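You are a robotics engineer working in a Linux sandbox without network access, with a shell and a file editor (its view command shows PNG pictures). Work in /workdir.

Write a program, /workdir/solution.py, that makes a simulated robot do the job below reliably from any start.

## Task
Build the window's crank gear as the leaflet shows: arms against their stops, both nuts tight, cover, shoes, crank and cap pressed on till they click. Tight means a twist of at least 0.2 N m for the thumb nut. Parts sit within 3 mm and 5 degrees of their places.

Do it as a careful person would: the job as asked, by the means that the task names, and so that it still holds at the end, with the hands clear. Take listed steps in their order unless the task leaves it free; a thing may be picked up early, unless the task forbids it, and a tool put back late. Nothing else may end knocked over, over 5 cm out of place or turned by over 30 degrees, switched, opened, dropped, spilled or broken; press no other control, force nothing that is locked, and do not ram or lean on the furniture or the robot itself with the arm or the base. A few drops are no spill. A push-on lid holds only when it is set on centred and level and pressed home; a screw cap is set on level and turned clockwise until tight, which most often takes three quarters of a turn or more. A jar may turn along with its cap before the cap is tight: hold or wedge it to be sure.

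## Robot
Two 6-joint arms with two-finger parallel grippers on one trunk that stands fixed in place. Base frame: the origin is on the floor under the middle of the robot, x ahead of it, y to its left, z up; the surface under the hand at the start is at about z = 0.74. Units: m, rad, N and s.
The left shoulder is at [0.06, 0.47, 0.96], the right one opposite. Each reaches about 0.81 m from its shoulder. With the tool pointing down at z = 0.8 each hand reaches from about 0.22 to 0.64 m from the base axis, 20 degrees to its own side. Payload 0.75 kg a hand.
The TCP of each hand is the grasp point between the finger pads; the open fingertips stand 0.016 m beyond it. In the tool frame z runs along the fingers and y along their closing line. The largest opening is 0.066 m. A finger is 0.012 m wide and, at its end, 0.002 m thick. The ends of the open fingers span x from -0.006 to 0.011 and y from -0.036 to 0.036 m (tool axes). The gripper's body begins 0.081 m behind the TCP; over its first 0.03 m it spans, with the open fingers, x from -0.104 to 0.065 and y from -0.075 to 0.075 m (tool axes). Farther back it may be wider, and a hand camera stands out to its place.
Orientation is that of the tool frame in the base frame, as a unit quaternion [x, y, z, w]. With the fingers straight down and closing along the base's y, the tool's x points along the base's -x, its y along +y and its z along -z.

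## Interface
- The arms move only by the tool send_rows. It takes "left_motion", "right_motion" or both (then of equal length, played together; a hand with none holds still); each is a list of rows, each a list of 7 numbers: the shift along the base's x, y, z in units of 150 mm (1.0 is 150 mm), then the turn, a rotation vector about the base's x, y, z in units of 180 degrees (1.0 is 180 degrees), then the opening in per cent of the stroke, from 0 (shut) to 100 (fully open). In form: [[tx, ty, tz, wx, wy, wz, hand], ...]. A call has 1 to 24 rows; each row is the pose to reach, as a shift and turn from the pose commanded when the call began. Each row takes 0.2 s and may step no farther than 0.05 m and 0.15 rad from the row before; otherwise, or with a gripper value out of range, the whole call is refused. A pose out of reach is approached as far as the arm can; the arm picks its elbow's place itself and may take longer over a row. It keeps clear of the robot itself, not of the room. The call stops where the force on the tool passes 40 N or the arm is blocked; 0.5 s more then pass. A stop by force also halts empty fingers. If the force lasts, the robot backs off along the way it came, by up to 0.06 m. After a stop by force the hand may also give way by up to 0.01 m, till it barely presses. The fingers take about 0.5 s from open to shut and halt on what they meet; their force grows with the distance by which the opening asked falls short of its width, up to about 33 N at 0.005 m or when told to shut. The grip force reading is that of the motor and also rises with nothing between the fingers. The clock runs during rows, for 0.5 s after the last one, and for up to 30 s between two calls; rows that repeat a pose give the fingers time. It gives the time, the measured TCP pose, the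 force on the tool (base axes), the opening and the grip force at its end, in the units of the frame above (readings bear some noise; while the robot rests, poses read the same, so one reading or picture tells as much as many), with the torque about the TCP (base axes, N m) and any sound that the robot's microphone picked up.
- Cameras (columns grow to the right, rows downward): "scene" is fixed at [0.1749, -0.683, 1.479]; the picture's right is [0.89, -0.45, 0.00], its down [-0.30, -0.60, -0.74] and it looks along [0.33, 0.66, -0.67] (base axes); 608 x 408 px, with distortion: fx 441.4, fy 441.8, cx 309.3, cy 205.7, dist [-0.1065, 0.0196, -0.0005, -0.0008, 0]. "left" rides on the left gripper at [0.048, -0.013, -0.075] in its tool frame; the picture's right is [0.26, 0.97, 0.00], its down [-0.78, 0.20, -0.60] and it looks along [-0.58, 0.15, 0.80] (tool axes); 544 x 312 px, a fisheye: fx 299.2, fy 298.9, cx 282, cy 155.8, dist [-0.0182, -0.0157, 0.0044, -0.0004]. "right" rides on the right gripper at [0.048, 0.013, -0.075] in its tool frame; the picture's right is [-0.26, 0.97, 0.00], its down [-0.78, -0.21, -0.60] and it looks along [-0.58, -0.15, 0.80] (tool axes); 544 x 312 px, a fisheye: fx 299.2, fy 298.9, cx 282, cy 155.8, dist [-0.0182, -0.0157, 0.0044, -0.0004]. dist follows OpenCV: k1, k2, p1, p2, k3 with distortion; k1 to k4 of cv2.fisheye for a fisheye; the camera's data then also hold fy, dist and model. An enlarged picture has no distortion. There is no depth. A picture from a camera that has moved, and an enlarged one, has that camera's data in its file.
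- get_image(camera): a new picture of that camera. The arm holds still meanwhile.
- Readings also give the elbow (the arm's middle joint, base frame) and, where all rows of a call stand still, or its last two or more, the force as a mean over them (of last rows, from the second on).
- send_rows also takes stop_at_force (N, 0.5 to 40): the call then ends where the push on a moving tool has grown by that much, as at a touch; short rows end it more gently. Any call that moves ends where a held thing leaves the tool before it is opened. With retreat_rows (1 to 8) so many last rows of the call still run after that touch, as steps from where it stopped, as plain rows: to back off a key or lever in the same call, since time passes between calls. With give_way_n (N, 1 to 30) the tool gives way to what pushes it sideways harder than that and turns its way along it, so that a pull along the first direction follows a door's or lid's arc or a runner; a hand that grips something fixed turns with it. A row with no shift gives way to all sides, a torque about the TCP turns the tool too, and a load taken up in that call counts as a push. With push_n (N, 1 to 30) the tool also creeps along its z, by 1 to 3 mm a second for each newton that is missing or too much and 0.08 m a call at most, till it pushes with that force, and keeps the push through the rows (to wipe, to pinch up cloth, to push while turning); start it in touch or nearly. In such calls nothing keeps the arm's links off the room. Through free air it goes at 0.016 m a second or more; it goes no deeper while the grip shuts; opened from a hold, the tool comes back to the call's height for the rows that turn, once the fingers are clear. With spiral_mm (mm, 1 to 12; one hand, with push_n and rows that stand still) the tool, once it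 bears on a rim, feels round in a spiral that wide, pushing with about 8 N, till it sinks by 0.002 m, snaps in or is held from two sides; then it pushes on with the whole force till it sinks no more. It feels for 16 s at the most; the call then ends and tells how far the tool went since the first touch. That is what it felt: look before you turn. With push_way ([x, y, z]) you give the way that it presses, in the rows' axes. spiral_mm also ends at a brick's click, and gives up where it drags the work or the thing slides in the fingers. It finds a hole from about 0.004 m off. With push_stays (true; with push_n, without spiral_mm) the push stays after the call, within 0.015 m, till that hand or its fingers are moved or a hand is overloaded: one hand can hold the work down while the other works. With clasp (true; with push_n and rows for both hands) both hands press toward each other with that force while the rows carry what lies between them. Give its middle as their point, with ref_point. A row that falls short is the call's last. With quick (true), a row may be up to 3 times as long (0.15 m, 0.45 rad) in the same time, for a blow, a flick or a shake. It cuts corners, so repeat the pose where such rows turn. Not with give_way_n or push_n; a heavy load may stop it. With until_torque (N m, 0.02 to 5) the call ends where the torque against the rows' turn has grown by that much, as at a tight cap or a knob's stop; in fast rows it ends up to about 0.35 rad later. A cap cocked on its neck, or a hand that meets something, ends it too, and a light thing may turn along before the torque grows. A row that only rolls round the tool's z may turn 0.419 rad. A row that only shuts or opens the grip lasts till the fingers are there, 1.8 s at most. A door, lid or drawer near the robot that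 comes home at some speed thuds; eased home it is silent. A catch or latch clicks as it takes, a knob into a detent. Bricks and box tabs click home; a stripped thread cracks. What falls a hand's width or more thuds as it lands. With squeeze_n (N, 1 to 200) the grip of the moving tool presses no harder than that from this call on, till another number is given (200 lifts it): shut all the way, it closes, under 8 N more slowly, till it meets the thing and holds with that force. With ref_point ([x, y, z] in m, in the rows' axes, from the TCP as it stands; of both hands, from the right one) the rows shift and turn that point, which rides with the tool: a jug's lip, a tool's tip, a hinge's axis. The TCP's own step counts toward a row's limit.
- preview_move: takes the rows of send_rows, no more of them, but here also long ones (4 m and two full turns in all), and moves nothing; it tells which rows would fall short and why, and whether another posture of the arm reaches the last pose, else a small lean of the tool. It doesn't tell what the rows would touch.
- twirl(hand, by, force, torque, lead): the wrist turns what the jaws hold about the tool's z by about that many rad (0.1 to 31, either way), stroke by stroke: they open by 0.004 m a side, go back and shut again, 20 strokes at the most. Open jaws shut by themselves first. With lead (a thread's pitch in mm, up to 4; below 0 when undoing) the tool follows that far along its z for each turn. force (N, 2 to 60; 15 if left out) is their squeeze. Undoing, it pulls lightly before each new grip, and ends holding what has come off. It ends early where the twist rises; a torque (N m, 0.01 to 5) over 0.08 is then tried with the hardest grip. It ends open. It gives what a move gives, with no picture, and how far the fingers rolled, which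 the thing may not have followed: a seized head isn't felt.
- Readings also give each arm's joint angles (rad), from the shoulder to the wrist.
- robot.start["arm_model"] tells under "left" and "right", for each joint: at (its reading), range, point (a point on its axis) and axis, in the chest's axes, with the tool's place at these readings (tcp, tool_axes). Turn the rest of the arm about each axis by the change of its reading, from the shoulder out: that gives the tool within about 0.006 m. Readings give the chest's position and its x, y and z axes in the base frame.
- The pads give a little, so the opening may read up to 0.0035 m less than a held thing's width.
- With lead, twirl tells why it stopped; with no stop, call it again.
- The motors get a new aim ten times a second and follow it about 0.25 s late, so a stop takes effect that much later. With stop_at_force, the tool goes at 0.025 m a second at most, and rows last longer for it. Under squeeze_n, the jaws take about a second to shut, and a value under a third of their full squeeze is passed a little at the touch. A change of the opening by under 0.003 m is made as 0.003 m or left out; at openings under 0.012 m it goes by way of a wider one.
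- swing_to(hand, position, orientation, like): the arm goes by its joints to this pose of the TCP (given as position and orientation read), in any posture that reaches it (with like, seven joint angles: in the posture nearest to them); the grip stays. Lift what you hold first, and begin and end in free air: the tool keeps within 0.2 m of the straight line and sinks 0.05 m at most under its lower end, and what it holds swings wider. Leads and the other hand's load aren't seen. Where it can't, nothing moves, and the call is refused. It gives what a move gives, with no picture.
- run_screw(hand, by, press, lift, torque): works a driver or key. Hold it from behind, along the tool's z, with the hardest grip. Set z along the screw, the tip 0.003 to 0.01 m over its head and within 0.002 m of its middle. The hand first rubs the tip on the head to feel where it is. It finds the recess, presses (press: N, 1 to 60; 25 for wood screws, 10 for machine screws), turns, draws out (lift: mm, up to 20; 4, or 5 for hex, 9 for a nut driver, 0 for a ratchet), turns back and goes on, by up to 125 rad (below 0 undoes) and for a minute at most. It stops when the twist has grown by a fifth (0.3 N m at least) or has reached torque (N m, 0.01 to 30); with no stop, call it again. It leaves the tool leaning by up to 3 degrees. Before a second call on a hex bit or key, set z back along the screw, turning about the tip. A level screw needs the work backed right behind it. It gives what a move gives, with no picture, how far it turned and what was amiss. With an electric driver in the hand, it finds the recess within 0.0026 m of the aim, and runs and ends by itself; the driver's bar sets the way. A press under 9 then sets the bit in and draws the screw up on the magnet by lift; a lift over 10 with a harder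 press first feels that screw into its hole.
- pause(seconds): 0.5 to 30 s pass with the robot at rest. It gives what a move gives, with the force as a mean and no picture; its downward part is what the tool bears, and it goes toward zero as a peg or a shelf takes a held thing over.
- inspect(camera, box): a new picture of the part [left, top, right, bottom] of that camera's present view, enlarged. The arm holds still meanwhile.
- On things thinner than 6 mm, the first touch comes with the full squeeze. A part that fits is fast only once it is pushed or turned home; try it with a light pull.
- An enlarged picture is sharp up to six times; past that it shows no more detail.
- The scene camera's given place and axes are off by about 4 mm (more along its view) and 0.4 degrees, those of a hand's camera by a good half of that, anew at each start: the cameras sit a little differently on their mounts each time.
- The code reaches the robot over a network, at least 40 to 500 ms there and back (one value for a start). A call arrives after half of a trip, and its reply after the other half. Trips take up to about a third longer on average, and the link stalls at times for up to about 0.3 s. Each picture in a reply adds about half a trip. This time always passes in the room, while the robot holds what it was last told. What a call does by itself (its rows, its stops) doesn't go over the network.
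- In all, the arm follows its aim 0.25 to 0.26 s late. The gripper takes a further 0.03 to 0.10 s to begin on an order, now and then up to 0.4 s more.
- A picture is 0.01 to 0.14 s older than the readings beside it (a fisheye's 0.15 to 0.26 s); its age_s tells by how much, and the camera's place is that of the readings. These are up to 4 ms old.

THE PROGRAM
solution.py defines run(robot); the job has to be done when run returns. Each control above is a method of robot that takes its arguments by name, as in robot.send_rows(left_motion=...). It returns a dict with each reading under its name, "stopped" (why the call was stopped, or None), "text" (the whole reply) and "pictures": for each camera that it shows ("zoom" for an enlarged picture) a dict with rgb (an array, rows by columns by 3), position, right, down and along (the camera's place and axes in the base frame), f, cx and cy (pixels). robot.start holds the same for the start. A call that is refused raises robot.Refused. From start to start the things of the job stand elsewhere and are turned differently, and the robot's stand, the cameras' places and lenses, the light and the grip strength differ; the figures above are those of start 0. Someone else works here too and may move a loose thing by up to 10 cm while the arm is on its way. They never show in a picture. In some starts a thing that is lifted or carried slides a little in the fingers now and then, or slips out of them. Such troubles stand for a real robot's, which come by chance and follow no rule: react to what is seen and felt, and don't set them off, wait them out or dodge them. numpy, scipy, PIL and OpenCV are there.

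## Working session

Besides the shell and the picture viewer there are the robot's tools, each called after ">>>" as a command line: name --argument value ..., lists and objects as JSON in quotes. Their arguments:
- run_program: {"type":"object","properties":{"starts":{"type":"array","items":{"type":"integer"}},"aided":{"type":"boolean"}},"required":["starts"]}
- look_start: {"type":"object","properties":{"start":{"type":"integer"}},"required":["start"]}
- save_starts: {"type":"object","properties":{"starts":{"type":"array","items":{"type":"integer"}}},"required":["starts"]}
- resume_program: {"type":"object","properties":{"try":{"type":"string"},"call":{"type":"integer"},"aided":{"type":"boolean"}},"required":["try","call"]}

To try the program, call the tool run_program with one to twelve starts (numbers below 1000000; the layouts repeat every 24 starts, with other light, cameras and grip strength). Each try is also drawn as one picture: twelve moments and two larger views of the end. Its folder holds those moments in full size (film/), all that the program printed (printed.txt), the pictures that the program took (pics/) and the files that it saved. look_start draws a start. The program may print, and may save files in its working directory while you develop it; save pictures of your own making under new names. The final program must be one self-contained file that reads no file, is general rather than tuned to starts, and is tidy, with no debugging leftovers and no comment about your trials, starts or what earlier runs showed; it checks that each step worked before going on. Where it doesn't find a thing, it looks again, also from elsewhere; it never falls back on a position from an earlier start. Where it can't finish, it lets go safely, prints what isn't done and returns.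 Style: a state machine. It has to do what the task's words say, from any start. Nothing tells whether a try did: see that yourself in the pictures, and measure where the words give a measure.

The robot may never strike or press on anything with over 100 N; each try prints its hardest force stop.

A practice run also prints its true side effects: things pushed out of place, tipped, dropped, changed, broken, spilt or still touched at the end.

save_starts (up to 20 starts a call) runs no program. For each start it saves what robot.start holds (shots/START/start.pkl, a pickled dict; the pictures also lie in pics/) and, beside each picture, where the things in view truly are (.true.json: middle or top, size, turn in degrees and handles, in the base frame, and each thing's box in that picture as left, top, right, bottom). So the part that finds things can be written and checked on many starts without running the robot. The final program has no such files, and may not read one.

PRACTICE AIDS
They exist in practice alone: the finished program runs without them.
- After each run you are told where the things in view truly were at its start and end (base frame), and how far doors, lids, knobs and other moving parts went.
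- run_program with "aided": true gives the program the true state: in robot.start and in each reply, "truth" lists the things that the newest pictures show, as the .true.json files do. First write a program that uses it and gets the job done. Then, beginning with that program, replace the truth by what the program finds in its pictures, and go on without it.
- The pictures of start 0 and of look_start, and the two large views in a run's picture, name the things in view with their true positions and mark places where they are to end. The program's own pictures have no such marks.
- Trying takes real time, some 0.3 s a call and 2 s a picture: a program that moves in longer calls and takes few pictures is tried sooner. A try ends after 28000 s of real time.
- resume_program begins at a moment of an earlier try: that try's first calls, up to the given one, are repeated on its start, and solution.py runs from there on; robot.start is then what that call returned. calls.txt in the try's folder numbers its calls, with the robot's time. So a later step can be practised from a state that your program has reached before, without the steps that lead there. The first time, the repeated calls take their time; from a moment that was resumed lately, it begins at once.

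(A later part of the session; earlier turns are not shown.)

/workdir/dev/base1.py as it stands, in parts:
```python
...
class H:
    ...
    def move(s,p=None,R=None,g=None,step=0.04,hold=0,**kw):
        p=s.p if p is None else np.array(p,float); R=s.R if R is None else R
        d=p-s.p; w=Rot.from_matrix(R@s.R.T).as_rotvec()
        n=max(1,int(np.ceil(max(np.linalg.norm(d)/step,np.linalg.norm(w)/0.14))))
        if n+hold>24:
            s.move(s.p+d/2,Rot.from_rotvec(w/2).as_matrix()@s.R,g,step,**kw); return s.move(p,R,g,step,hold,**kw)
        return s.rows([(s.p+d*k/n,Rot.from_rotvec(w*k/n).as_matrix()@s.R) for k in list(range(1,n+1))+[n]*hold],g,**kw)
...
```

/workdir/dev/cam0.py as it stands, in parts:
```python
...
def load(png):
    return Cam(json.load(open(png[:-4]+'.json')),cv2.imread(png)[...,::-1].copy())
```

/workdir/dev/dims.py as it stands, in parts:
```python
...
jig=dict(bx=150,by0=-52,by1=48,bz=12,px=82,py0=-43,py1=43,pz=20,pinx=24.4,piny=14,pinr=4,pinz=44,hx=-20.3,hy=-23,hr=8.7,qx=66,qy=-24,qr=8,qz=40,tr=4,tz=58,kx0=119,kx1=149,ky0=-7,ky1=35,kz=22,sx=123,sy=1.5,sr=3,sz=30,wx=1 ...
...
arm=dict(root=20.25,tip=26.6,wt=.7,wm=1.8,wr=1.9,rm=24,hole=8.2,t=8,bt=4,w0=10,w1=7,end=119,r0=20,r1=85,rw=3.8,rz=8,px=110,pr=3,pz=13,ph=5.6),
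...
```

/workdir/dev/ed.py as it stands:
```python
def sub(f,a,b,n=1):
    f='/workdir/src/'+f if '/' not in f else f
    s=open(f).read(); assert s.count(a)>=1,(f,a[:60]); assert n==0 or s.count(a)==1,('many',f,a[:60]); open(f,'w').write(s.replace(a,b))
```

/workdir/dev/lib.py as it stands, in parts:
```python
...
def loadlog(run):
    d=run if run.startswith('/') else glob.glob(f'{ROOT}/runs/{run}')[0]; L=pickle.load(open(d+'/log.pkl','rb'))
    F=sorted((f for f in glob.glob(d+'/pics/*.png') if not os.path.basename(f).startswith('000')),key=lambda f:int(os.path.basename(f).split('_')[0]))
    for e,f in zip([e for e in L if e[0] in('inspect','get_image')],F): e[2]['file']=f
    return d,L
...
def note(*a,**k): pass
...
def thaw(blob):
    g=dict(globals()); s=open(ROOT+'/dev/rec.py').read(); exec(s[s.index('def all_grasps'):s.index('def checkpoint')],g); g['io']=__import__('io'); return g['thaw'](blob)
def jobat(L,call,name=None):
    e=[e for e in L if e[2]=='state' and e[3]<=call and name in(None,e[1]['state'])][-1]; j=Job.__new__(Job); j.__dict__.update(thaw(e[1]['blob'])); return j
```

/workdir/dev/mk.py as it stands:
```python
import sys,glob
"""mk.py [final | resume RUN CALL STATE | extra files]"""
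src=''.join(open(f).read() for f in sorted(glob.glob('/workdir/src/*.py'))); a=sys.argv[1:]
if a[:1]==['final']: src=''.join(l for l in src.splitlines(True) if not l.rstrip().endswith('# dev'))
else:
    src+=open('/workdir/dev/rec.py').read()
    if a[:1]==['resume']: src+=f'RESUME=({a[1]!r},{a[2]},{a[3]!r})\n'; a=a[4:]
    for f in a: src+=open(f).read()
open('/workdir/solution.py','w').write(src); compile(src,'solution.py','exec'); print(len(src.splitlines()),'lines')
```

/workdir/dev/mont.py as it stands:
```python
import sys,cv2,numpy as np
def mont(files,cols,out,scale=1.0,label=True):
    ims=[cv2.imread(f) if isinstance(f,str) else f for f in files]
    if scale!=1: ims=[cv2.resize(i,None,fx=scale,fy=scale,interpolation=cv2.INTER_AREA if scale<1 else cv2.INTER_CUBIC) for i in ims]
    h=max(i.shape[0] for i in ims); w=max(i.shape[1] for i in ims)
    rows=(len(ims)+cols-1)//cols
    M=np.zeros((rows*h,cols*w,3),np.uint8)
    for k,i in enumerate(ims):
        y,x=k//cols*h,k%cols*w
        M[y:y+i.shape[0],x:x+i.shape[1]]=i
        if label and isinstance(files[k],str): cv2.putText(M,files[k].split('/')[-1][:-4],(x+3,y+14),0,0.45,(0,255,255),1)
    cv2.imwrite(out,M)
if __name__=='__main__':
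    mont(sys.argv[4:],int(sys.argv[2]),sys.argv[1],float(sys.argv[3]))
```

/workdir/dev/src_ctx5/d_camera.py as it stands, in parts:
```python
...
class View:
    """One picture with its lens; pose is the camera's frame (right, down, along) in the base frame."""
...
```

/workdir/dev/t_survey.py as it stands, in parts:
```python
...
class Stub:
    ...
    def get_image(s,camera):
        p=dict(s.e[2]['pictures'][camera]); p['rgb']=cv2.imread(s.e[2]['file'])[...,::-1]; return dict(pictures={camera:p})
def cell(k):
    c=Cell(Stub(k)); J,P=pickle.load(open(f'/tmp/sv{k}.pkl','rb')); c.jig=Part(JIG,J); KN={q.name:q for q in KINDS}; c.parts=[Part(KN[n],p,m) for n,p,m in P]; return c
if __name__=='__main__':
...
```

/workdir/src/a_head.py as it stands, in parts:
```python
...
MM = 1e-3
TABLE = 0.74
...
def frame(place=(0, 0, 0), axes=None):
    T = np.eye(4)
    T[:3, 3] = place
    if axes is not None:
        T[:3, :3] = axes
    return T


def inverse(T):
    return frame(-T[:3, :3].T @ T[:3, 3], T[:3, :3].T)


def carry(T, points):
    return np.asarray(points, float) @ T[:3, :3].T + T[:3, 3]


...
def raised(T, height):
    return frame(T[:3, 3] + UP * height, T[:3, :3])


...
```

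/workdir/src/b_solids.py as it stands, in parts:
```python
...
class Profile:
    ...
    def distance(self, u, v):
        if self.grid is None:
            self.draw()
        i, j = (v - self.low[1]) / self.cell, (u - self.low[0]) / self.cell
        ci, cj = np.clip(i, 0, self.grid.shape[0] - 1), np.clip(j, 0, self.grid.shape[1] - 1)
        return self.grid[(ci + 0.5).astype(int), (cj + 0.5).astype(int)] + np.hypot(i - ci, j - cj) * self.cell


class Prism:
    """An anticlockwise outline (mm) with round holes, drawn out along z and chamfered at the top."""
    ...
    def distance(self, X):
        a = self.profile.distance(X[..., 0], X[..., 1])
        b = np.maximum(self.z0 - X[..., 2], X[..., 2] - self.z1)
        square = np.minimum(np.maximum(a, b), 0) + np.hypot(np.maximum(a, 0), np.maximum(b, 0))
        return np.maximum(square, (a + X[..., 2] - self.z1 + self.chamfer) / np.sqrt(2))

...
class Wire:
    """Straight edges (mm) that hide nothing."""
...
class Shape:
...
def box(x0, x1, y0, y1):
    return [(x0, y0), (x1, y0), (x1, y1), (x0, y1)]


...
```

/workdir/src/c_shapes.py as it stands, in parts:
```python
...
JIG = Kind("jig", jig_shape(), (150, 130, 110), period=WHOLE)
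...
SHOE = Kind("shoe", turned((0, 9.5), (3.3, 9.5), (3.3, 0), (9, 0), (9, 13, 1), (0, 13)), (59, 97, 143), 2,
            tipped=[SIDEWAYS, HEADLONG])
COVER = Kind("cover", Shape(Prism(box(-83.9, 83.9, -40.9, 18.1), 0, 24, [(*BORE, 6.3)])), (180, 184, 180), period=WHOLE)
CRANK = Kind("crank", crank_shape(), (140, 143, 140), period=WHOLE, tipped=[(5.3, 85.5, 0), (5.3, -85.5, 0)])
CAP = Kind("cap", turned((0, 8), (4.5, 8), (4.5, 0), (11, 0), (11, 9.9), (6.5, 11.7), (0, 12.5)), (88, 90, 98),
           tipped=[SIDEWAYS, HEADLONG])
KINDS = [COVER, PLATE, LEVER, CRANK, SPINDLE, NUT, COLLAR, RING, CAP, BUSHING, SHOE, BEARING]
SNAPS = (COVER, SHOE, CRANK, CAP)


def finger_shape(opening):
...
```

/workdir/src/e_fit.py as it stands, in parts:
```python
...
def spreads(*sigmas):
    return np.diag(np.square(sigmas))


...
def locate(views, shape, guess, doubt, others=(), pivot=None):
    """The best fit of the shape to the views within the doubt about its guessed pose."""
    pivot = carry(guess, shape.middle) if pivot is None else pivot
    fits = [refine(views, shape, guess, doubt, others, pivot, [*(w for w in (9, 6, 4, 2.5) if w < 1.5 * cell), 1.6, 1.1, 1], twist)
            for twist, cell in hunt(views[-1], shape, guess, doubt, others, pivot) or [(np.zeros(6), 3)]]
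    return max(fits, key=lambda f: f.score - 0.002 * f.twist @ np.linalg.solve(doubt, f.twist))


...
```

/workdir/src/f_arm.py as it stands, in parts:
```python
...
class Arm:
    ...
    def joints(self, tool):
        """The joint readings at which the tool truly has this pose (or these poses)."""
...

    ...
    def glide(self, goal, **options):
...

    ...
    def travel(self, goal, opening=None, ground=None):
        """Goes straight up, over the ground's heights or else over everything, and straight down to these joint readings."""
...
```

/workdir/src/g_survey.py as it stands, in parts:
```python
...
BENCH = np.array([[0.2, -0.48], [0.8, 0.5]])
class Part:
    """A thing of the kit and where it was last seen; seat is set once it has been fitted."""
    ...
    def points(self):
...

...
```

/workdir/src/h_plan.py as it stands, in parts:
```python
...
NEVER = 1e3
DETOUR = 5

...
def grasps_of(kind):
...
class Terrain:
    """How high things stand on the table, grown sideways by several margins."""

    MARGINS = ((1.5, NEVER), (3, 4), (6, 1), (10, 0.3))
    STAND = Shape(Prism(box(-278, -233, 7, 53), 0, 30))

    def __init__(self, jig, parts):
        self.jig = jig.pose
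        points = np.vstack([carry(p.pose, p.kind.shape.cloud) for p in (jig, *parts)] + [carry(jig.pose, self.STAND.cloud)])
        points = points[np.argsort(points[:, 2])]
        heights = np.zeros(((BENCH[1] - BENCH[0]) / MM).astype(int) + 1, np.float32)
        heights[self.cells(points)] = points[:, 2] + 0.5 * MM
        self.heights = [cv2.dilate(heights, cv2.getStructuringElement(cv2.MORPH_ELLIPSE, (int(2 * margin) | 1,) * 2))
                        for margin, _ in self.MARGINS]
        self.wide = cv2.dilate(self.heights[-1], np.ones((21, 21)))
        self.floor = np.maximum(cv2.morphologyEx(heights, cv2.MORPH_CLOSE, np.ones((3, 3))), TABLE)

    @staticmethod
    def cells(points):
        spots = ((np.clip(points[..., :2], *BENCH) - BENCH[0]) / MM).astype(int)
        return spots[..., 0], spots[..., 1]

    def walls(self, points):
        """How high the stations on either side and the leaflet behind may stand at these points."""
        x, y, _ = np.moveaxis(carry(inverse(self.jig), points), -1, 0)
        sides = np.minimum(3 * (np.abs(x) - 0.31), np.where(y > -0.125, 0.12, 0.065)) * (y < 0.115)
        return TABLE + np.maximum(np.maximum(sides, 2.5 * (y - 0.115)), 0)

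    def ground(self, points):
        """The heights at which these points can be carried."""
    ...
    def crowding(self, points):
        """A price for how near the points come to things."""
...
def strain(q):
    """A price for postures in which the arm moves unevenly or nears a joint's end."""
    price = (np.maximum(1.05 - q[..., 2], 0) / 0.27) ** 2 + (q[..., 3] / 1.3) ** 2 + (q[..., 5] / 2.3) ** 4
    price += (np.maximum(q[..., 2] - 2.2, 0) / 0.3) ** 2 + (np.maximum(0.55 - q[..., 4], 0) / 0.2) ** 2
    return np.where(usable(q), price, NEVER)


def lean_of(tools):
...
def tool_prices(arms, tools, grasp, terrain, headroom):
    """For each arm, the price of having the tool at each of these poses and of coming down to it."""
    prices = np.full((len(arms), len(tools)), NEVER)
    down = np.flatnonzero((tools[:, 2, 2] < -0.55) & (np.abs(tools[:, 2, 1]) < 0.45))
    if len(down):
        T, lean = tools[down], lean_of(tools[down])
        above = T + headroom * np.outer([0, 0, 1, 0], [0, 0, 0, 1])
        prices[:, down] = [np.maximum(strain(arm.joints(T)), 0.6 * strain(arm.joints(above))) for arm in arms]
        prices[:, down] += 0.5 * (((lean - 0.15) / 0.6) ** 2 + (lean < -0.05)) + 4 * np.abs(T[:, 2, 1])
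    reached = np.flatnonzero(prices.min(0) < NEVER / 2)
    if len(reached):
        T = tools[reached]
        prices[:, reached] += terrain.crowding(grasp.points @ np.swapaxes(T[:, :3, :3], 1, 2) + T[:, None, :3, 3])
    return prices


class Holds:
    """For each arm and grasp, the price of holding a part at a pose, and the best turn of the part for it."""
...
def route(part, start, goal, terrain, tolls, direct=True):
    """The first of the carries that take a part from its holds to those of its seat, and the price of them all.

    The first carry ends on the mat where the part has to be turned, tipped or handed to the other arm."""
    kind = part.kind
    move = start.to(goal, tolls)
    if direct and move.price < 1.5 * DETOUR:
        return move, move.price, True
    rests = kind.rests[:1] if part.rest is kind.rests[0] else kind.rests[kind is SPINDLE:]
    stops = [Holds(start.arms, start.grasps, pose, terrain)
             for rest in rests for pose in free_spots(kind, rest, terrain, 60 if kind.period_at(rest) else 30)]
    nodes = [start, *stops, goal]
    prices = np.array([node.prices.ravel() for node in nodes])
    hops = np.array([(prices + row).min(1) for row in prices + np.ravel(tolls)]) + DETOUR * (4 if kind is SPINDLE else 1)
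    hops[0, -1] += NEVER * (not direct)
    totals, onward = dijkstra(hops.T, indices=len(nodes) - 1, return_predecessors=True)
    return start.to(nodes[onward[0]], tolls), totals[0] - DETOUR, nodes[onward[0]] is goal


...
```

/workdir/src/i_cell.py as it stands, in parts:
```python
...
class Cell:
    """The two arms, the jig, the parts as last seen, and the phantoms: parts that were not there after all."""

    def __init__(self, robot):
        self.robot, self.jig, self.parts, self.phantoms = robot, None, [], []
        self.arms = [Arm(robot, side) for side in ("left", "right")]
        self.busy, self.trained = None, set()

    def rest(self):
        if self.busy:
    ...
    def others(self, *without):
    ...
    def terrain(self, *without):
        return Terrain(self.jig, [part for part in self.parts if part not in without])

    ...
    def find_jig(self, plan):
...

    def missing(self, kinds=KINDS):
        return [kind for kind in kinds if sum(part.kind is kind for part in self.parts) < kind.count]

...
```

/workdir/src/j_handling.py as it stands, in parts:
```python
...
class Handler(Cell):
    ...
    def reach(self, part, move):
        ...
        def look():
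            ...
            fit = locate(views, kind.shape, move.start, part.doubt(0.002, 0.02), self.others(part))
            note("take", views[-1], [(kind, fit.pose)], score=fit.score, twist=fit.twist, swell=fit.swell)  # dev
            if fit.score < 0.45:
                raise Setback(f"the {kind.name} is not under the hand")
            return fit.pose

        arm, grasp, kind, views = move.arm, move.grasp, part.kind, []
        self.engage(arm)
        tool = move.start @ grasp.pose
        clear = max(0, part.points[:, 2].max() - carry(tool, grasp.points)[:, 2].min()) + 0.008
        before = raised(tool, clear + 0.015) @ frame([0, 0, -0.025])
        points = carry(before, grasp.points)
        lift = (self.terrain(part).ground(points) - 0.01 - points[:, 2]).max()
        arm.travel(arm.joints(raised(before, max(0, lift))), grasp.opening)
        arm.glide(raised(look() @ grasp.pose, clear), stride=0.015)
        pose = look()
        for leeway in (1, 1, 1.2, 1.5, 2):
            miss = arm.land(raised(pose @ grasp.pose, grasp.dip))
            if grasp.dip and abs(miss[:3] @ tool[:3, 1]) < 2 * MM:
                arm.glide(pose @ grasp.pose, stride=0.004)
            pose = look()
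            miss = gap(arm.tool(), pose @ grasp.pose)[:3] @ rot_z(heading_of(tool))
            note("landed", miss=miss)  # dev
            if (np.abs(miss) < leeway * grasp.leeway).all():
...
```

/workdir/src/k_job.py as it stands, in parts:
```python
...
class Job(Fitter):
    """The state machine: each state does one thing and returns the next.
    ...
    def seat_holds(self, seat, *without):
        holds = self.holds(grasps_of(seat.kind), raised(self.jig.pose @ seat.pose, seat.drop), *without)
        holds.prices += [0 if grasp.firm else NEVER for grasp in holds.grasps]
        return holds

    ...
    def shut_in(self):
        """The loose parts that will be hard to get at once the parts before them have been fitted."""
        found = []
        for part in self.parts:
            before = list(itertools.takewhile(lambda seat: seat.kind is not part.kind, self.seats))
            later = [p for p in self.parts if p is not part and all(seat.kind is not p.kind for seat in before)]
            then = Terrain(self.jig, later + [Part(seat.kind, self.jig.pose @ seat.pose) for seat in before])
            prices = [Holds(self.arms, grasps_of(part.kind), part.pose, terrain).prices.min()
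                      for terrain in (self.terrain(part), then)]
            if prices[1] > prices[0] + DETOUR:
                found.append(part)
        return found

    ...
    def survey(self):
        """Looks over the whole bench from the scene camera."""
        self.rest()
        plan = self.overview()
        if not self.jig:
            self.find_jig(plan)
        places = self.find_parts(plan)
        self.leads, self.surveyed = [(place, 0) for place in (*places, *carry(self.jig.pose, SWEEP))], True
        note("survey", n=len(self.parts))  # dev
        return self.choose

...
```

```bash
cd /workdir/dev && cat > t_seat.py <<'EOF'
from lib import *
for pat in sys.argv[1:]:
  for d in sorted(glob.glob(f'/workdir/runs/{pat}')):
    L=pickle.load(open(d+'/log.pkl','rb')); S=[(i,e) for i,e in enumerate(L) if e[2]=='state']; out=[]
    for (i,e),(i2,_) in zip(S,S[1:]):
        if e[1]['state']!='fit': continue
        j=Job.__new__(Job); j.__dict__.update(thaw(e[1]['blob'])); m=j.move; seat=j.seat
        T=raised(m.goal,seat.gates[0]-seat.drop)@m.grasp.pose; q=m.arm.joints(T); tags=[x[2] for x in L[i:i2] if x[0]=='note']
        n=sum(a!='peck' and b=='peck' for a,b in zip(tags,tags[1:]))-len(seat.gates)+1
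        g=[round(float(x[1]['score']),1) for x in L[i:i2] if x[2]=='guide'][:1]
        out.append((round(float(q[2]),2),n,seat.kind.name[-5:],round(np.degrees(lean_of(T))),round(float(q[4]),1),g))
    print(d[-10:],' '.join(f'{k}:e{e}/L{l}/w{w}{g or ""}'+('' if n==1 else f'**{n}') for e,n,k,l,w,g in out))
EOF
python t_seat.py '021*'; cd ..; awk '$1>=420 && $1<=640' runs/021_start4/notes.txt | grep -v '@' | grep -E 'range|height|tighten|landed|take' | cut -c1-150 | head -50
```

```text
021_start0 aring:e0.86/L30/w0.8 shing:e0.73/L30/w0.8**2 shing:e1.0/L24/w0.8 d arm:e0.68/L35/w1.0 d arm:e0.87/L24/w1.1  ring:e0.91/L30/w0.7  ring:e1.01/L24/w0.8 indle:e1.03/L40/w0.7 plate:e1.01/L30/w1.0[0.0] b nut:e1.06/L24/w0.8 b nut:e1.22/L17/w0.8 ollar:e0.94/L30/w0.7[0.8] cover:e0.86/L30/w1.0[0.0] shoe:e0.94/L17/w1.0[0.7]**2
021_start1 aring:e1.12/L17/w0.8 shing:e0.84/L24/w0.9**4 shing:e0.9/L17/w1.0 d arm:e1.02/L30/w0.7 d arm:e1.11/L35/w0.9  ring:e0.87/L40/w0.5**2  ring:e0.76/L50/w0.4**10  ring:e1.26/L30/w0.5 indle:e1.08/L17/w0.9 plate:e0.52/L17/w1.3[0.0]**9 b nut:e0.81/L24/w0.9 b nut:e1.13/L10/w1.0 ollar:e1.43/L40/w0.6[0.8] cover:e0.86/L24/w1.1[0.2] shoe:e0.99/L24/w0.8[0.6] shoe:e1.16/L10/w1.0[0.6] crank:e1.06/L17/w1.0[0.7] cap:e1.09/L17/w1.0[0.7]**2
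021_start2 aring:e1.0/L24/w0.7 shing:e0.96/L40/w0.5 shing:e1.01/L24/w0.8**2 d arm:e0.69/L35/w1.1 d arm:e0.88/L24/w1.1**2  ring:e1.02/L24/w0.8
021_start4 aring:e1.08/L17/w0.8 shing:e1.03/L24/w0.8 shing:e1.07/L17/w0.9 d arm:e0.81/L40/w1.0 d arm:e0.9/L10/w1.2**0 d arm:e1.01/L17/w1.1  ring:e1.2/L30/w0.5  ring:e1.34/L30/w0.6 indle:e0.86/L40/w0.5**2 plate:e1.33/L40/w0.9[0.0] b nut:e0.98/L24/w0.9 b nut:e1.27/L10/w0.9 ollar:e1.04/L17/w1.0[0.6]**2 cover:e0.9/L17/w1.2[0.0] shoe:e1.0/L30/w0.7[0.6] shoe:e1.59/L30/w0.6[0.7] crank:e1.24/L40/w0.9[0.7] cap:e1.23/L24/w0.8[0.6]
420 696s range side=right lo=41.6m hi=1.54 lean=17.00 price=8.39
423 702s take score=0.78 twist=[-1.0 -0.7 1.6 -13.9 -0.6 -0.0] swell=9.8m
425 704s take score=0.72 twist=[-1.6 -3.7 7.1 -5.8 -6.7 -0.0] swell=-36.1m
430 712s take score=0.67 twist=[-1.3 -1.1 3.0 0.5 19.2 -0.0] swell=-3.9m
430 712s landed miss=[-3.8 1.4 2.8]
435 719s take score=0.69 twist=[-1.3 -0.9 2.6 -9.6 16.6 -0.0] swell=-3.2m
435 719s landed miss=[-2.5 3.1 -4.9]
440 726s take score=0.67 twist=[-1.2 -0.8 2.6 -6.1 6.6 -0.0] swell=-2.9m
440 726s landed miss=[-1.4 1.3 1.3]
441 726s height score=0.72 twist=[0.1 -0.1 0.3 1.2 3.6 0.0] height=7.6m
460 773s height score=0.71 twist=[0.2 -0.1 -0.1 2.2 7.5 0.0] height=6.6m
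479 818s height score=0.70 twist=[0.1 -0.1 0.1 -3.9 4.1 0.0] height=5.8m
498 864s height score=0.70 twist=[0.0 -0.1 -0.0 -2.5 0.3 0.0] height=4.9m
517 910s height score=0.70 twist=[0.2 -0.2 -0.1 -0.4 4.9 0.0] height=3.9m
536 956s height score=0.75 twist=[-0.0 -0.1 -0.0 -4.3 2.9 0.0] height=3.0m
555 1002s height score=0.70 twist=[0.0 -0.1 -0.2 -4.7 1.0 0.0] height=1.9m
574 1047s height score=0.73 twist=[0.0 -0.1 -0.2 2.0 3.0 0.0] height=0.8m
587 1076s height score=0.73 twist=[0.1 -0.1 -0.0 -0.0 1.3 0.0] height=0.4m
589 1079s range side=right lo=0.14 hi=1.34 lean=17.00 price=10.44
592 1083s take score=0.76 twist=[-0.4 -0.7 0.8 -4.8 -30.2 0.0] swell=6.3m
594 1085s take score=0.73 twist=[0.5 1.9 -3.3 33.3 -11.4 0.0] swell=38.9m
599 1092s take score=0.68 twist=[-0.6 -0.9 0.9 8.5 -9.3 -0.0] swell=-0.7m
599 1092s landed miss=[1.3 -0.0 -4.4]
604 1100s take score=0.69 twist=[-0.7 -1.0 1.0 13.8 -1.3 -0.0] swell=-3.3m
604 1100s landed miss=[-0.3 0.0 1.0]
605 1100s height score=0.70 twist=[-0.1 -0.0 -0.1 4.8 0.8 0.0] height=0.3m
614 1118s tighten twists=[0.05, 0.05, 0.02, -0.02]
619 1128s tighten twists=[0.05, 0.01, 0.06, -0.06]
627 1144s tighten twists=[0.1, 0.19, 0.26]
630 1151s tighten twists=[0.1, 0.45]
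633 1154s height score=0.71 twist=[-0.2 0.1 -0.6 -4.1 0.8 0.0] height=-0.4m
```

```bash
cd /workdir/dev && cat > a_tmp.py <<'EOF'
from lib import *
d,L=loadlog('021_start1'); j=jobat(L,303,'fit'); m=j.move; part=j.chosen; t=j.terrain(part)
for name,p in (('start',m.start),('goal',m.goal),('gate',raised(m.goal,.0065))):
    T=p@m.grasp.pose; X=carry(T,m.grasp.points); q=m.arm.joints(T)
    dist=np.min([s.distance(carry(inverse(P),X)) for s,P in j.others(part)],0); i=dist[60:].argmin()+60
    print(name,'strain',strain(q),'crowd',t.crowding(X),'q',q,'nearest',round(dist[i]*1e3,1),m.grasp.points[i]*1e3,carry(inverse(j.jig.pose),X[i])*1e3)
EOF
python a_tmp.py; python see.py 021_start1 312:study 318:study s=1.15 w=0 c=2
```

```text
start strain 1.9854533522052853 crowd 0.0 q [ 0.9   0.91  1.43 -0.48  1.54  2.68] nearest 56.6 [ 22.  78. -76.] [ 226.93 -100.52   50.59]
goal strain 2.2883491522454418 crowd 1.0 q [ 0.82  1.17  0.75  0.2   0.35 -0.25] nearest 1.8 [10.3  18.95 16.5 ] [-34.65  -2.02  33.8 ]
gate strain 2.1615018297289357 crowd 0.3 q [ 0.82  1.15  0.76  0.2   0.35 -0.25] nearest 7.0 [ 55.67 -24.   -75.  ] [ 70.24 -28.36  64.36]
```

View /tmp/m.png

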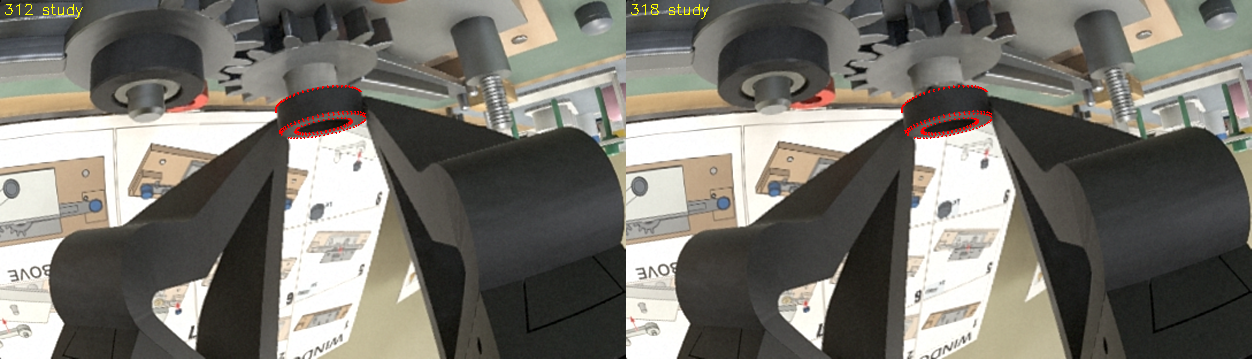

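```bash
cd /workdir/dev && cat > a_tmp.py <<'EOF'
from lib import *
d,L=loadlog('021_start1')
print(L[0][2]['arm_model']['right']['range'])
for e in L:
    if e[0]=='send_rows' and 304<=e[3]<=318: print(e[3],np.delete(e[2]['right_joint angles'],2),np.round(np.array(e[2]['right_position'])*1e3,1),e[2]['right_contact_force'],(np.array(e[1]['right_motion'][-1][:3])*150).round(1))
import glob
m=0
for d in glob.glob('/workdir/runs/0[12]*/log.pkl'):
    try: L=pickle.load(open(d,'rb'))
    except Exception: continue
    for e in L:
        if e[0]=='send_rows': m=max(m,e[2]['right_joint angles'][1],e[2]['left_joint angles'][1])
print(m)
EOF
sed -i 's/^from lib import \*/from lib import *\nnp.set_printoptions(precision=3)/' a_tmp.py; python a_tmp.py
```

```text
[[-3.05433, 3.05433], [-1.81514, 1.22173], [0.0, 0.0], [0.03491, 3.10669], [-3.05433, 3.05433], [-1.8326, 2.19911], [-3.05433, 3.05433]]
304 [ 0.824  1.117  0.778  0.19   0.356 -0.244] [550.6  78.9 818. ] [-5.3, -3.4, 3.2] [  0.9   0.1 -12.8]
306 [ 0.822  1.134  0.75   0.187  0.372 -0.222] [552.3  79.2 814.6] [-9.6, -9.8, 2.7] [ 1.2  0.5 -0.6]
307 [ 0.824  1.138  0.773  0.187  0.346 -0.239] [550.2  77.4 805.4] [0.6, -0.7, 1.8] [ -7.8   2.1 -13.1]
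308 [ 0.824  1.147  0.773  0.185  0.344 -0.239] [549.7  76.6 799.6] [-2.3, -1.8, 1.7] [-0.   0.2 -2.5]
309 [ 0.824  1.148  0.773  0.185  0.344 -0.239] [549.2  77.  799.1] [-6.9, -7.9, 3.4] [-0.   0.3 -0.6]
310 [ 0.824  1.152  0.768  0.197  0.332 -0.253] [550.5  79.1 801.1] [-2.1, -2.6, 2.4] [2.2 2.5 3.2]
311 [ 0.824  1.161  0.752  0.199  0.332 -0.253] [551.4  80.3 800.2] [-10.8, -10.2, 2.8] [-0.1  0.2 -2.6]
313 [ 0.82   1.154  0.726  0.194  0.379 -0.23 ] [553.4  80.2 810.4] [0.4, 1.1, -4.9] [ 8.5 -2.4 37.5]
314 [ 0.822  1.147  0.756  0.195  0.354 -0.246] [551.4  78.9 806.1] [-0.3, 0.8, 2.0] [ -9.9  -0.2 -33.3]
315 [ 0.822  1.147  0.77   0.202  0.342 -0.255] [550.1  77.6 801.2] [0.0, 0.0, 2.1] [-0.7 -0.8 -2.8]
316 [ 0.826  1.148  0.778  0.183  0.332 -0.241] [549.5  77.2 798.6] [4.0, 2.9, 0.0] [-0.3 -0.2 -1.3]
317 [ 0.826  1.155  0.759  0.19   0.333 -0.236] [551.   80.1 802.2] [-9.4, -10.2, 3.4] [2.2 2.6 3.2]
1.253
```

```bash
cd /workdir/dev && cat > a_tmp.py <<'EOF'
from ed import sub
sub('c_shapes.py','''SNAPS = (COVER, SHOE, CRANK, CAP)
''','''SNAPS = (COVER, SHOE, CRANK, CAP)
BOARD = Shape(Wire([[(-210.5, 0, 2), (210.5, 0, 2)], *([(x, 0, 2), (x, 125, 218.5)] for x in (-210.5, 210.5))]))
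''')
sub('h_plan.py','''    """How high things stand on the table, grown sideways by several margins."""

    MARGINS = ((1.5, NEVER), (3, 4), (6, 1), (10, 0.3))
    STAND = Shape(Prism(box(-278, -233, 7, 53), 0, 30))

    def __init__(self, jig, parts):
        self.jig = jig.pose
        points = np.vstack([carry(p.pose, p.kind.shape.cloud) for p in (jig, *parts)] + [carry(jig.pose, self.STAND.cloud)])
        points = points[np.argsort(points[:, 2])]
        heights = np.zeros(((BENCH[1] - BENCH[0]) / MM).astype(int) + 1, np.float32)
        heights[self.cells(points)] = points[:, 2] + 0.5 * MM
        self.heights''','''    """How high things stand on the table, grown sideways by several margins.

    The boards are the leaning leaflets of this station and of its neighbours."""

    MARGINS = ((1.5, NEVER), (3, 4), (6, 1), (10, 0.3))
    STAND = Shape(Prism(box(-278, -233, 7, 53), 0, 30))
    SLOPE = np.array([(x, y - 3, 1.75 * y) for y in range(0, 130, 2) for x in range(-214, 215, 2)]) * MM

    def __init__(self, jig, board, parts):
        self.jig = jig.pose
        heights = self.relief([carry(jig.pose, self.STAND.cloud), *(carry(p.pose, p.kind.shape.cloud) for p in (jig, *parts))])
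        self.floor = np.maximum(cv2.morphologyEx(heights, cv2.MORPH_CLOSE, np.ones((3, 3))), TABLE)
        boards = [board, *(jig.pose @ frame([x, 0.14, 0]) for x in (-0.603, 0.577))]
        heights = np.maximum(heights, self.relief([carry(pose, self.SLOPE) for pose in boards]))
        self.heights''')
sub('h_plan.py','''        self.floor = np.maximum(cv2.morphologyEx(heights, cv2.MORPH_CLOSE, np.ones((3, 3))), TABLE)

    @staticmethod''','''
    def relief(self, clouds):
        points, heights = np.vstack(clouds), np.zeros(((BENCH[1] - BENCH[0]) / MM).astype(int) + 1, np.float32)
        np.maximum.at(heights, self.cells(points), (points[:, 2] + 0.5 * MM).astype(np.float32))
        return heights

    @staticmethod''')
sub('h_plan.py','''        """How high the stations on either side and the leaflet behind may stand at these points."""
        x, y, _ = np.moveaxis(carry(inverse(self.jig), points), -1, 0)
        sides = np.minimum(3 * (np.abs(x) - 0.31), np.where(y > -0.125, 0.12, 0.065)) * (y < 0.115)
        return TABLE + np.maximum(np.maximum(sides, 2.5 * (y - 0.115)), 0)
''','''        """How high the things of the stations on either side may stand at these points."""
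        x, y, _ = np.moveaxis(carry(inverse(self.jig), points), -1, 0)
        return TABLE + np.clip(3 * (np.abs(x) - 0.31), 0, np.where(y > -0.125, 0.12, 0.065)) * (y < 0.115)
''')
sub('h_plan.py','''    price += (np.maximum(q[..., 2] - 2.2, 0) / 0.3) ** 2 + (np.maximum(0.55 - q[..., 4], 0) / 0.2) ** 2
''','''    for excess, scale in ((0.75 - q[..., 2], 0.12), (q[..., 2] - 2.2, 0.3), (0.55 - q[..., 4], 0.2)):
        price += (np.maximum(excess, 0) / scale) ** 2
''')
sub('h_plan.py','''        prices[:, down] += 0.5 * (((lean - 0.15) / 0.6) ** 2 + (lean < -0.05)) + 4 * np.abs(T[:, 2, 1])
''','''        prices[:, down] += 0.5 * (((lean - 0.15) / 0.6) ** 2 + (lean < -0.05)) + (np.maximum(lean - 0.6, 0) / 0.17) ** 2
        prices[:, down] += 4 * np.abs(T[:, 2, 1])
''')
sub('h_plan.py','DETOUR = 5','DETOUR = 4.5')
sub('h_plan.py','move.price < 1.5 * DETOUR','move.price < DETOUR + 1.5')
sub('i_cell.py','''        self.robot, self.jig, self.parts, self.phantoms = robot, None, [], []''','''        self.robot, self.jig, self.board, self.parts, self.phantoms = robot, None, None, [], []''')
sub('i_cell.py','Terrain(self.jig, [part','Terrain(self.jig, self.board, [part')
sub('i_cell.py','''"""The two arms, the jig, the parts as last seen,''','''"""The arms, the jig, the leaflet's board, the parts as last seen,''')
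sub('i_cell.py','''    def missing(self''','''    def find_board(self):
        """Finds the leaflet's board behind the jig, so as to keep clear of it."""
        view, guess = View(self.robot.get_image(camera="scene")["pictures"]["scene"]), self.jig.pose @ frame([-0.04, 0.14, 0])
        self.board = locate([view], BOARD, guess, spreads(0.02, 0.055, 0.001, 0.003, 0.003, 0.05), pivot=guess[:3, 3]).pose
        note("board", view, [], at=(inverse(self.jig.pose) @ self.board)[:2, 3])  # dev

    def missing(self''')
sub('k_job.py','''            self.find_jig(plan)
''','''            self.find_jig(plan)
            self.find_board()
''')
sub('k_job.py','Terrain(self.jig, later','Terrain(self.jig, self.board, later')
sub('k_job.py','''        holds = self.holds(grasps_of(seat.kind), raised(self.jig.pose @ seat.pose, seat.drop), *without)
        holds.prices += [0 if grasp.firm else NEVER for grasp in holds.grasps]
''','''        """The holds for fitting a part, where an awkward posture weighs more than elsewhere."""
        pose, headroom = raised(self.jig.pose @ seat.pose, seat.drop), max(0.04, seat.gates[0] + 0.015)
        holds = Holds(self.arms, grasps_of(seat.kind), pose, self.terrain(*without), headroom)
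        holds.prices = 1.5 * holds.prices + [0 if grasp.firm else NEVER for grasp in holds.grasps]
''')
sub('j_handling.py','''        tool = move.start @ grasp.pose
        clear = max(0, part.points[:, 2].max() - carry(tool, grasp.points)[:, 2].min()) + 0.008
        before = raised(tool, clear + 0.015) @ frame([0, 0, -0.025])
        points = carry(before, grasp.points)
        lift = (self.terrain(part).ground(points) - 0.01 - points[:, 2]).max()
        arm.travel(arm.joints(raised(before, max(0, lift))), grasp.opening)
        arm.glide(raised(look() @ grasp.pose, clear), stride=0.015)
''','''        tool, ground = move.start @ grasp.pose, self.terrain(part).ground
        clear = max(0, part.points[:, 2].max() - carry(tool, grasp.points)[:, 2].min()) + 0.008
        for back in np.arange(0.035, 0.15, 0.01):
            before = raised(tool, clear + 0.005) @ frame([0, 0, -back])
            points = carry(before, grasp.points)
            if (points[:, 2] > ground(points) - 0.01).all():
                break
        arm.travel(arm.joints(before), grasp.opening)
        arm.travel(arm.joints(raised(look() @ grasp.pose, clear)), ground=lambda points: ground(points) - 0.01)
''')
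sub('/workdir/dev/t_survey.py',"c.jig=Part(JIG,J); KN","c.jig=Part(JIG,J); c.robot.get_image=lambda camera:c.robot.start; c.find_board(); del c.robot.get_image; KN")
EOF
python a_tmp.py; cat t_route.py
```

```text
from t_survey import *
for k in map(int,sys.argv[1:]):
    c=cell(k); j=Job(Stub(k)); j.jig,j.parts=c.jig,c.parts; t0=time.time(); s=''
    for _ in range(60):
        if all(x.done for x in j.seats): break
        try: j.pick()
        except Setback as e: s+=f' <{e}>'; j.seat.done=True; continue
        m,p=j.move,j.chosen; j.busy=m.arm; s+=f" {p.kind.name[-4:]}:{m.arm.side[0]}{m.price:.0f}"+('' if j.direct else '!' if j.aside else '>')
        if j.direct: j.settle(); j.seat.done=True; p.pose=raised(m.goal,-j.seat.drop)
        else: p.pose=m.goal
    print(k,c.jig.pose[:2,3].round(2),f'{time.time()-t0:.0f}s',s,flush=True)
```

```bash
cd /workdir/dev && sed -i 's/j.jig,j.parts=c.jig,c.parts/j.jig,j.parts,j.board=c.jig,c.parts,c.board/' t_route.py && (python t_route.py 0 1 2 3 4 5 > /tmp/o1 2>&1 &  python t_route.py 6 7 8 9 10 > /tmp/o2 2>&1; wait); cat /tmp/o1 /tmp/o2 | cut -c1-330
```

```text
0 [ 0.53 -0.03] 27s  ring:l3 hing:l3 hing:r3  arm:r1>  arm:l5  arm:r2 ring:r3 ring:r1 ndle:l4 late:r2  nut:l1  nut:r2 llar:l3 over:r3 shoe:r1> shoe:l2 shoe:r2 rank:l7 cap:l2
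1 [0.53 0.07] 34s  ring:l1 hing:l2 hing:l2  arm:l6  arm:l1 ring:r1> ring:l2 ring:r1> ring:l2 ndle:l0 late:l4  nut:l1  nut:l0 llar:l2 over:l1 shoe:r2 shoe:l5 rank:l3> rank:l8> rank:l1 cap:l1
2 [ 0.54 -0.04] 25s  ring:r2 hing:l5 hing:r3  arm:r2>  arm:l7  arm:r3 ring:r6 ring:r2 ndle:l2 late:r2  nut:l1  nut:r1 llar:l3 over:r3 shoe:r1> shoe:l2 shoe:r1 rank:l11> rank:r3 cap:r2
3 [ 0.54 -0.03] 31s  ring:r1 hing:l3 hing:r3  arm:r2>  arm:l4  arm:r3 ring:r3 <no spacer ring is to be seen> ndle:l2 late:r5  nut:l1  nut:r1 llar:l2 over:r3 shoe:r2> shoe:l2 shoe:r1 rank:l5> rank:l9> rank:l2 <no cap is to be seen>
4 [ 0.54 -0.09] 25s  ring:r1 hing:r2 hing:r2  arm:r7  arm:r1 ring:r2 ring:r3 ndle:l4 late:r4  nut:r2  nut:r0 llar:r1 over:r1 shoe:r0> shoe:l3 shoe:r1 rank:l1> rank:r2 cap:r1
5 [0.59 0.07] 35s  ring:l1 hing:l3 hing:l3  arm:l9  arm:r1>  arm:l4 ring:l3 ring:r2> ring:l3 ndle:l7 late:l8  nut:l2  nut:l1 llar:l1 over:l5 shoe:r4 shoe:r3> shoe:l1 rank:l14> rank:l1 cap:l1
6 [0.49 0.01] 33s  ring:r1 hing:r3 hing:l3  arm:r2  arm:r2>  arm:l3 ring:r3 ring:r3 ndle:l1 late:l2> late:l4  nut:r1  nut:l1 llar:l1 over:l1 shoe:r2 shoe:r0> shoe:l1 rank:l8> rank:l1 cap:l1
7 [0.53 0.06] 43s  ring:l7! ring:l0 hing:l2 hing:l2  arm:r7  arm:r0>  arm:l2 ring:r5 ring:l2 ndle:l0 late:l5  nut:l1  nut:l0 llar:l1 over:l2 shoe:r2 shoe:r2> shoe:l1 rank:l3> rank:l8> rank:l1 cap:l1
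8 [0.53 0.06] 38s  ring:r4 hing:l3 hing:l2  arm:r7  arm:r0>  arm:l2 ring:r5 ring:r0> ring:l2 ndle:l0 late:l5  nut:l1  nut:l0 llar:l1 over:l2 shoe:r1> shoe:l2 shoe:r4 rank:l4> rank:r9> rank:l1 cap:l1
9 [0.55 0.06] 50s  ring:r1> ring:l1 hing:l5 hing:l2  arm:r9  arm:r0>  arm:l2 ring:r6 ring:l4 ndle:l0 late:l6  nut:l2  nut:l0 llar:l1 over:l2 shoe:r1> shoe:l2 shoe:r4 rank:l3> rank:l8> rank:l1 cap:l1
10 [ 0.53 -0.03] 21s  ring:r1 hing:r2 hing:r2  arm:r1>  arm:l5  arm:r2 ring:r3 ring:r3 ndle:r0 late:r1  nut:l1  nut:r1 llar:l2 over:r3 shoe:r2 shoe:r0> shoe:l2 rank:l0> rank:l1 cap:r2
```

```bash
cd /workdir && python dev/mk.py && grep -A3 -m12 Mem /tmp/ps.log | grep -v CPU | cut -c1-70 | tail -24 | awk '/Mem/{print} /python/{printf "%s/%s ", $1,$2}'; ls -la runs/021_start1 | head
```

```text
2286 lines
Mem:            3984        1016        2859          13         337  
Mem:            3984        1022        2860          13         330  
Mem:            3984        1046        2853          13         313  
Mem:            3984         858        3033          13         321  
Mem:            3984         821        3071          13         320  
Mem:            3984         860        3080          13         273  
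total 7896
drwxr-xr-x  4 agent agent    4096 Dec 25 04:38 .
drwxr-xr-x 54 agent agent    4096 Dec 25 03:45 ..
-rw-r--r--  1 agent agent   29379 Jan  1  1970 calls.txt
drwxr-xr-x  2 agent agent    4096 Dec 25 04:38 film
-rw-r--r--  1 agent agent 1470230 Jan  1  1970 film.png
-rw-r--r--  1 agent agent 6355636 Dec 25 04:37 log.pkl
-rw-r--r--  1 agent agent   62643 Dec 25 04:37 notes.txt
drwxr-xr-x  2 agent agent   20480 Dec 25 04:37 pics
-rw-r--r--  1 agent agent      92 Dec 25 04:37 printed.txt
```

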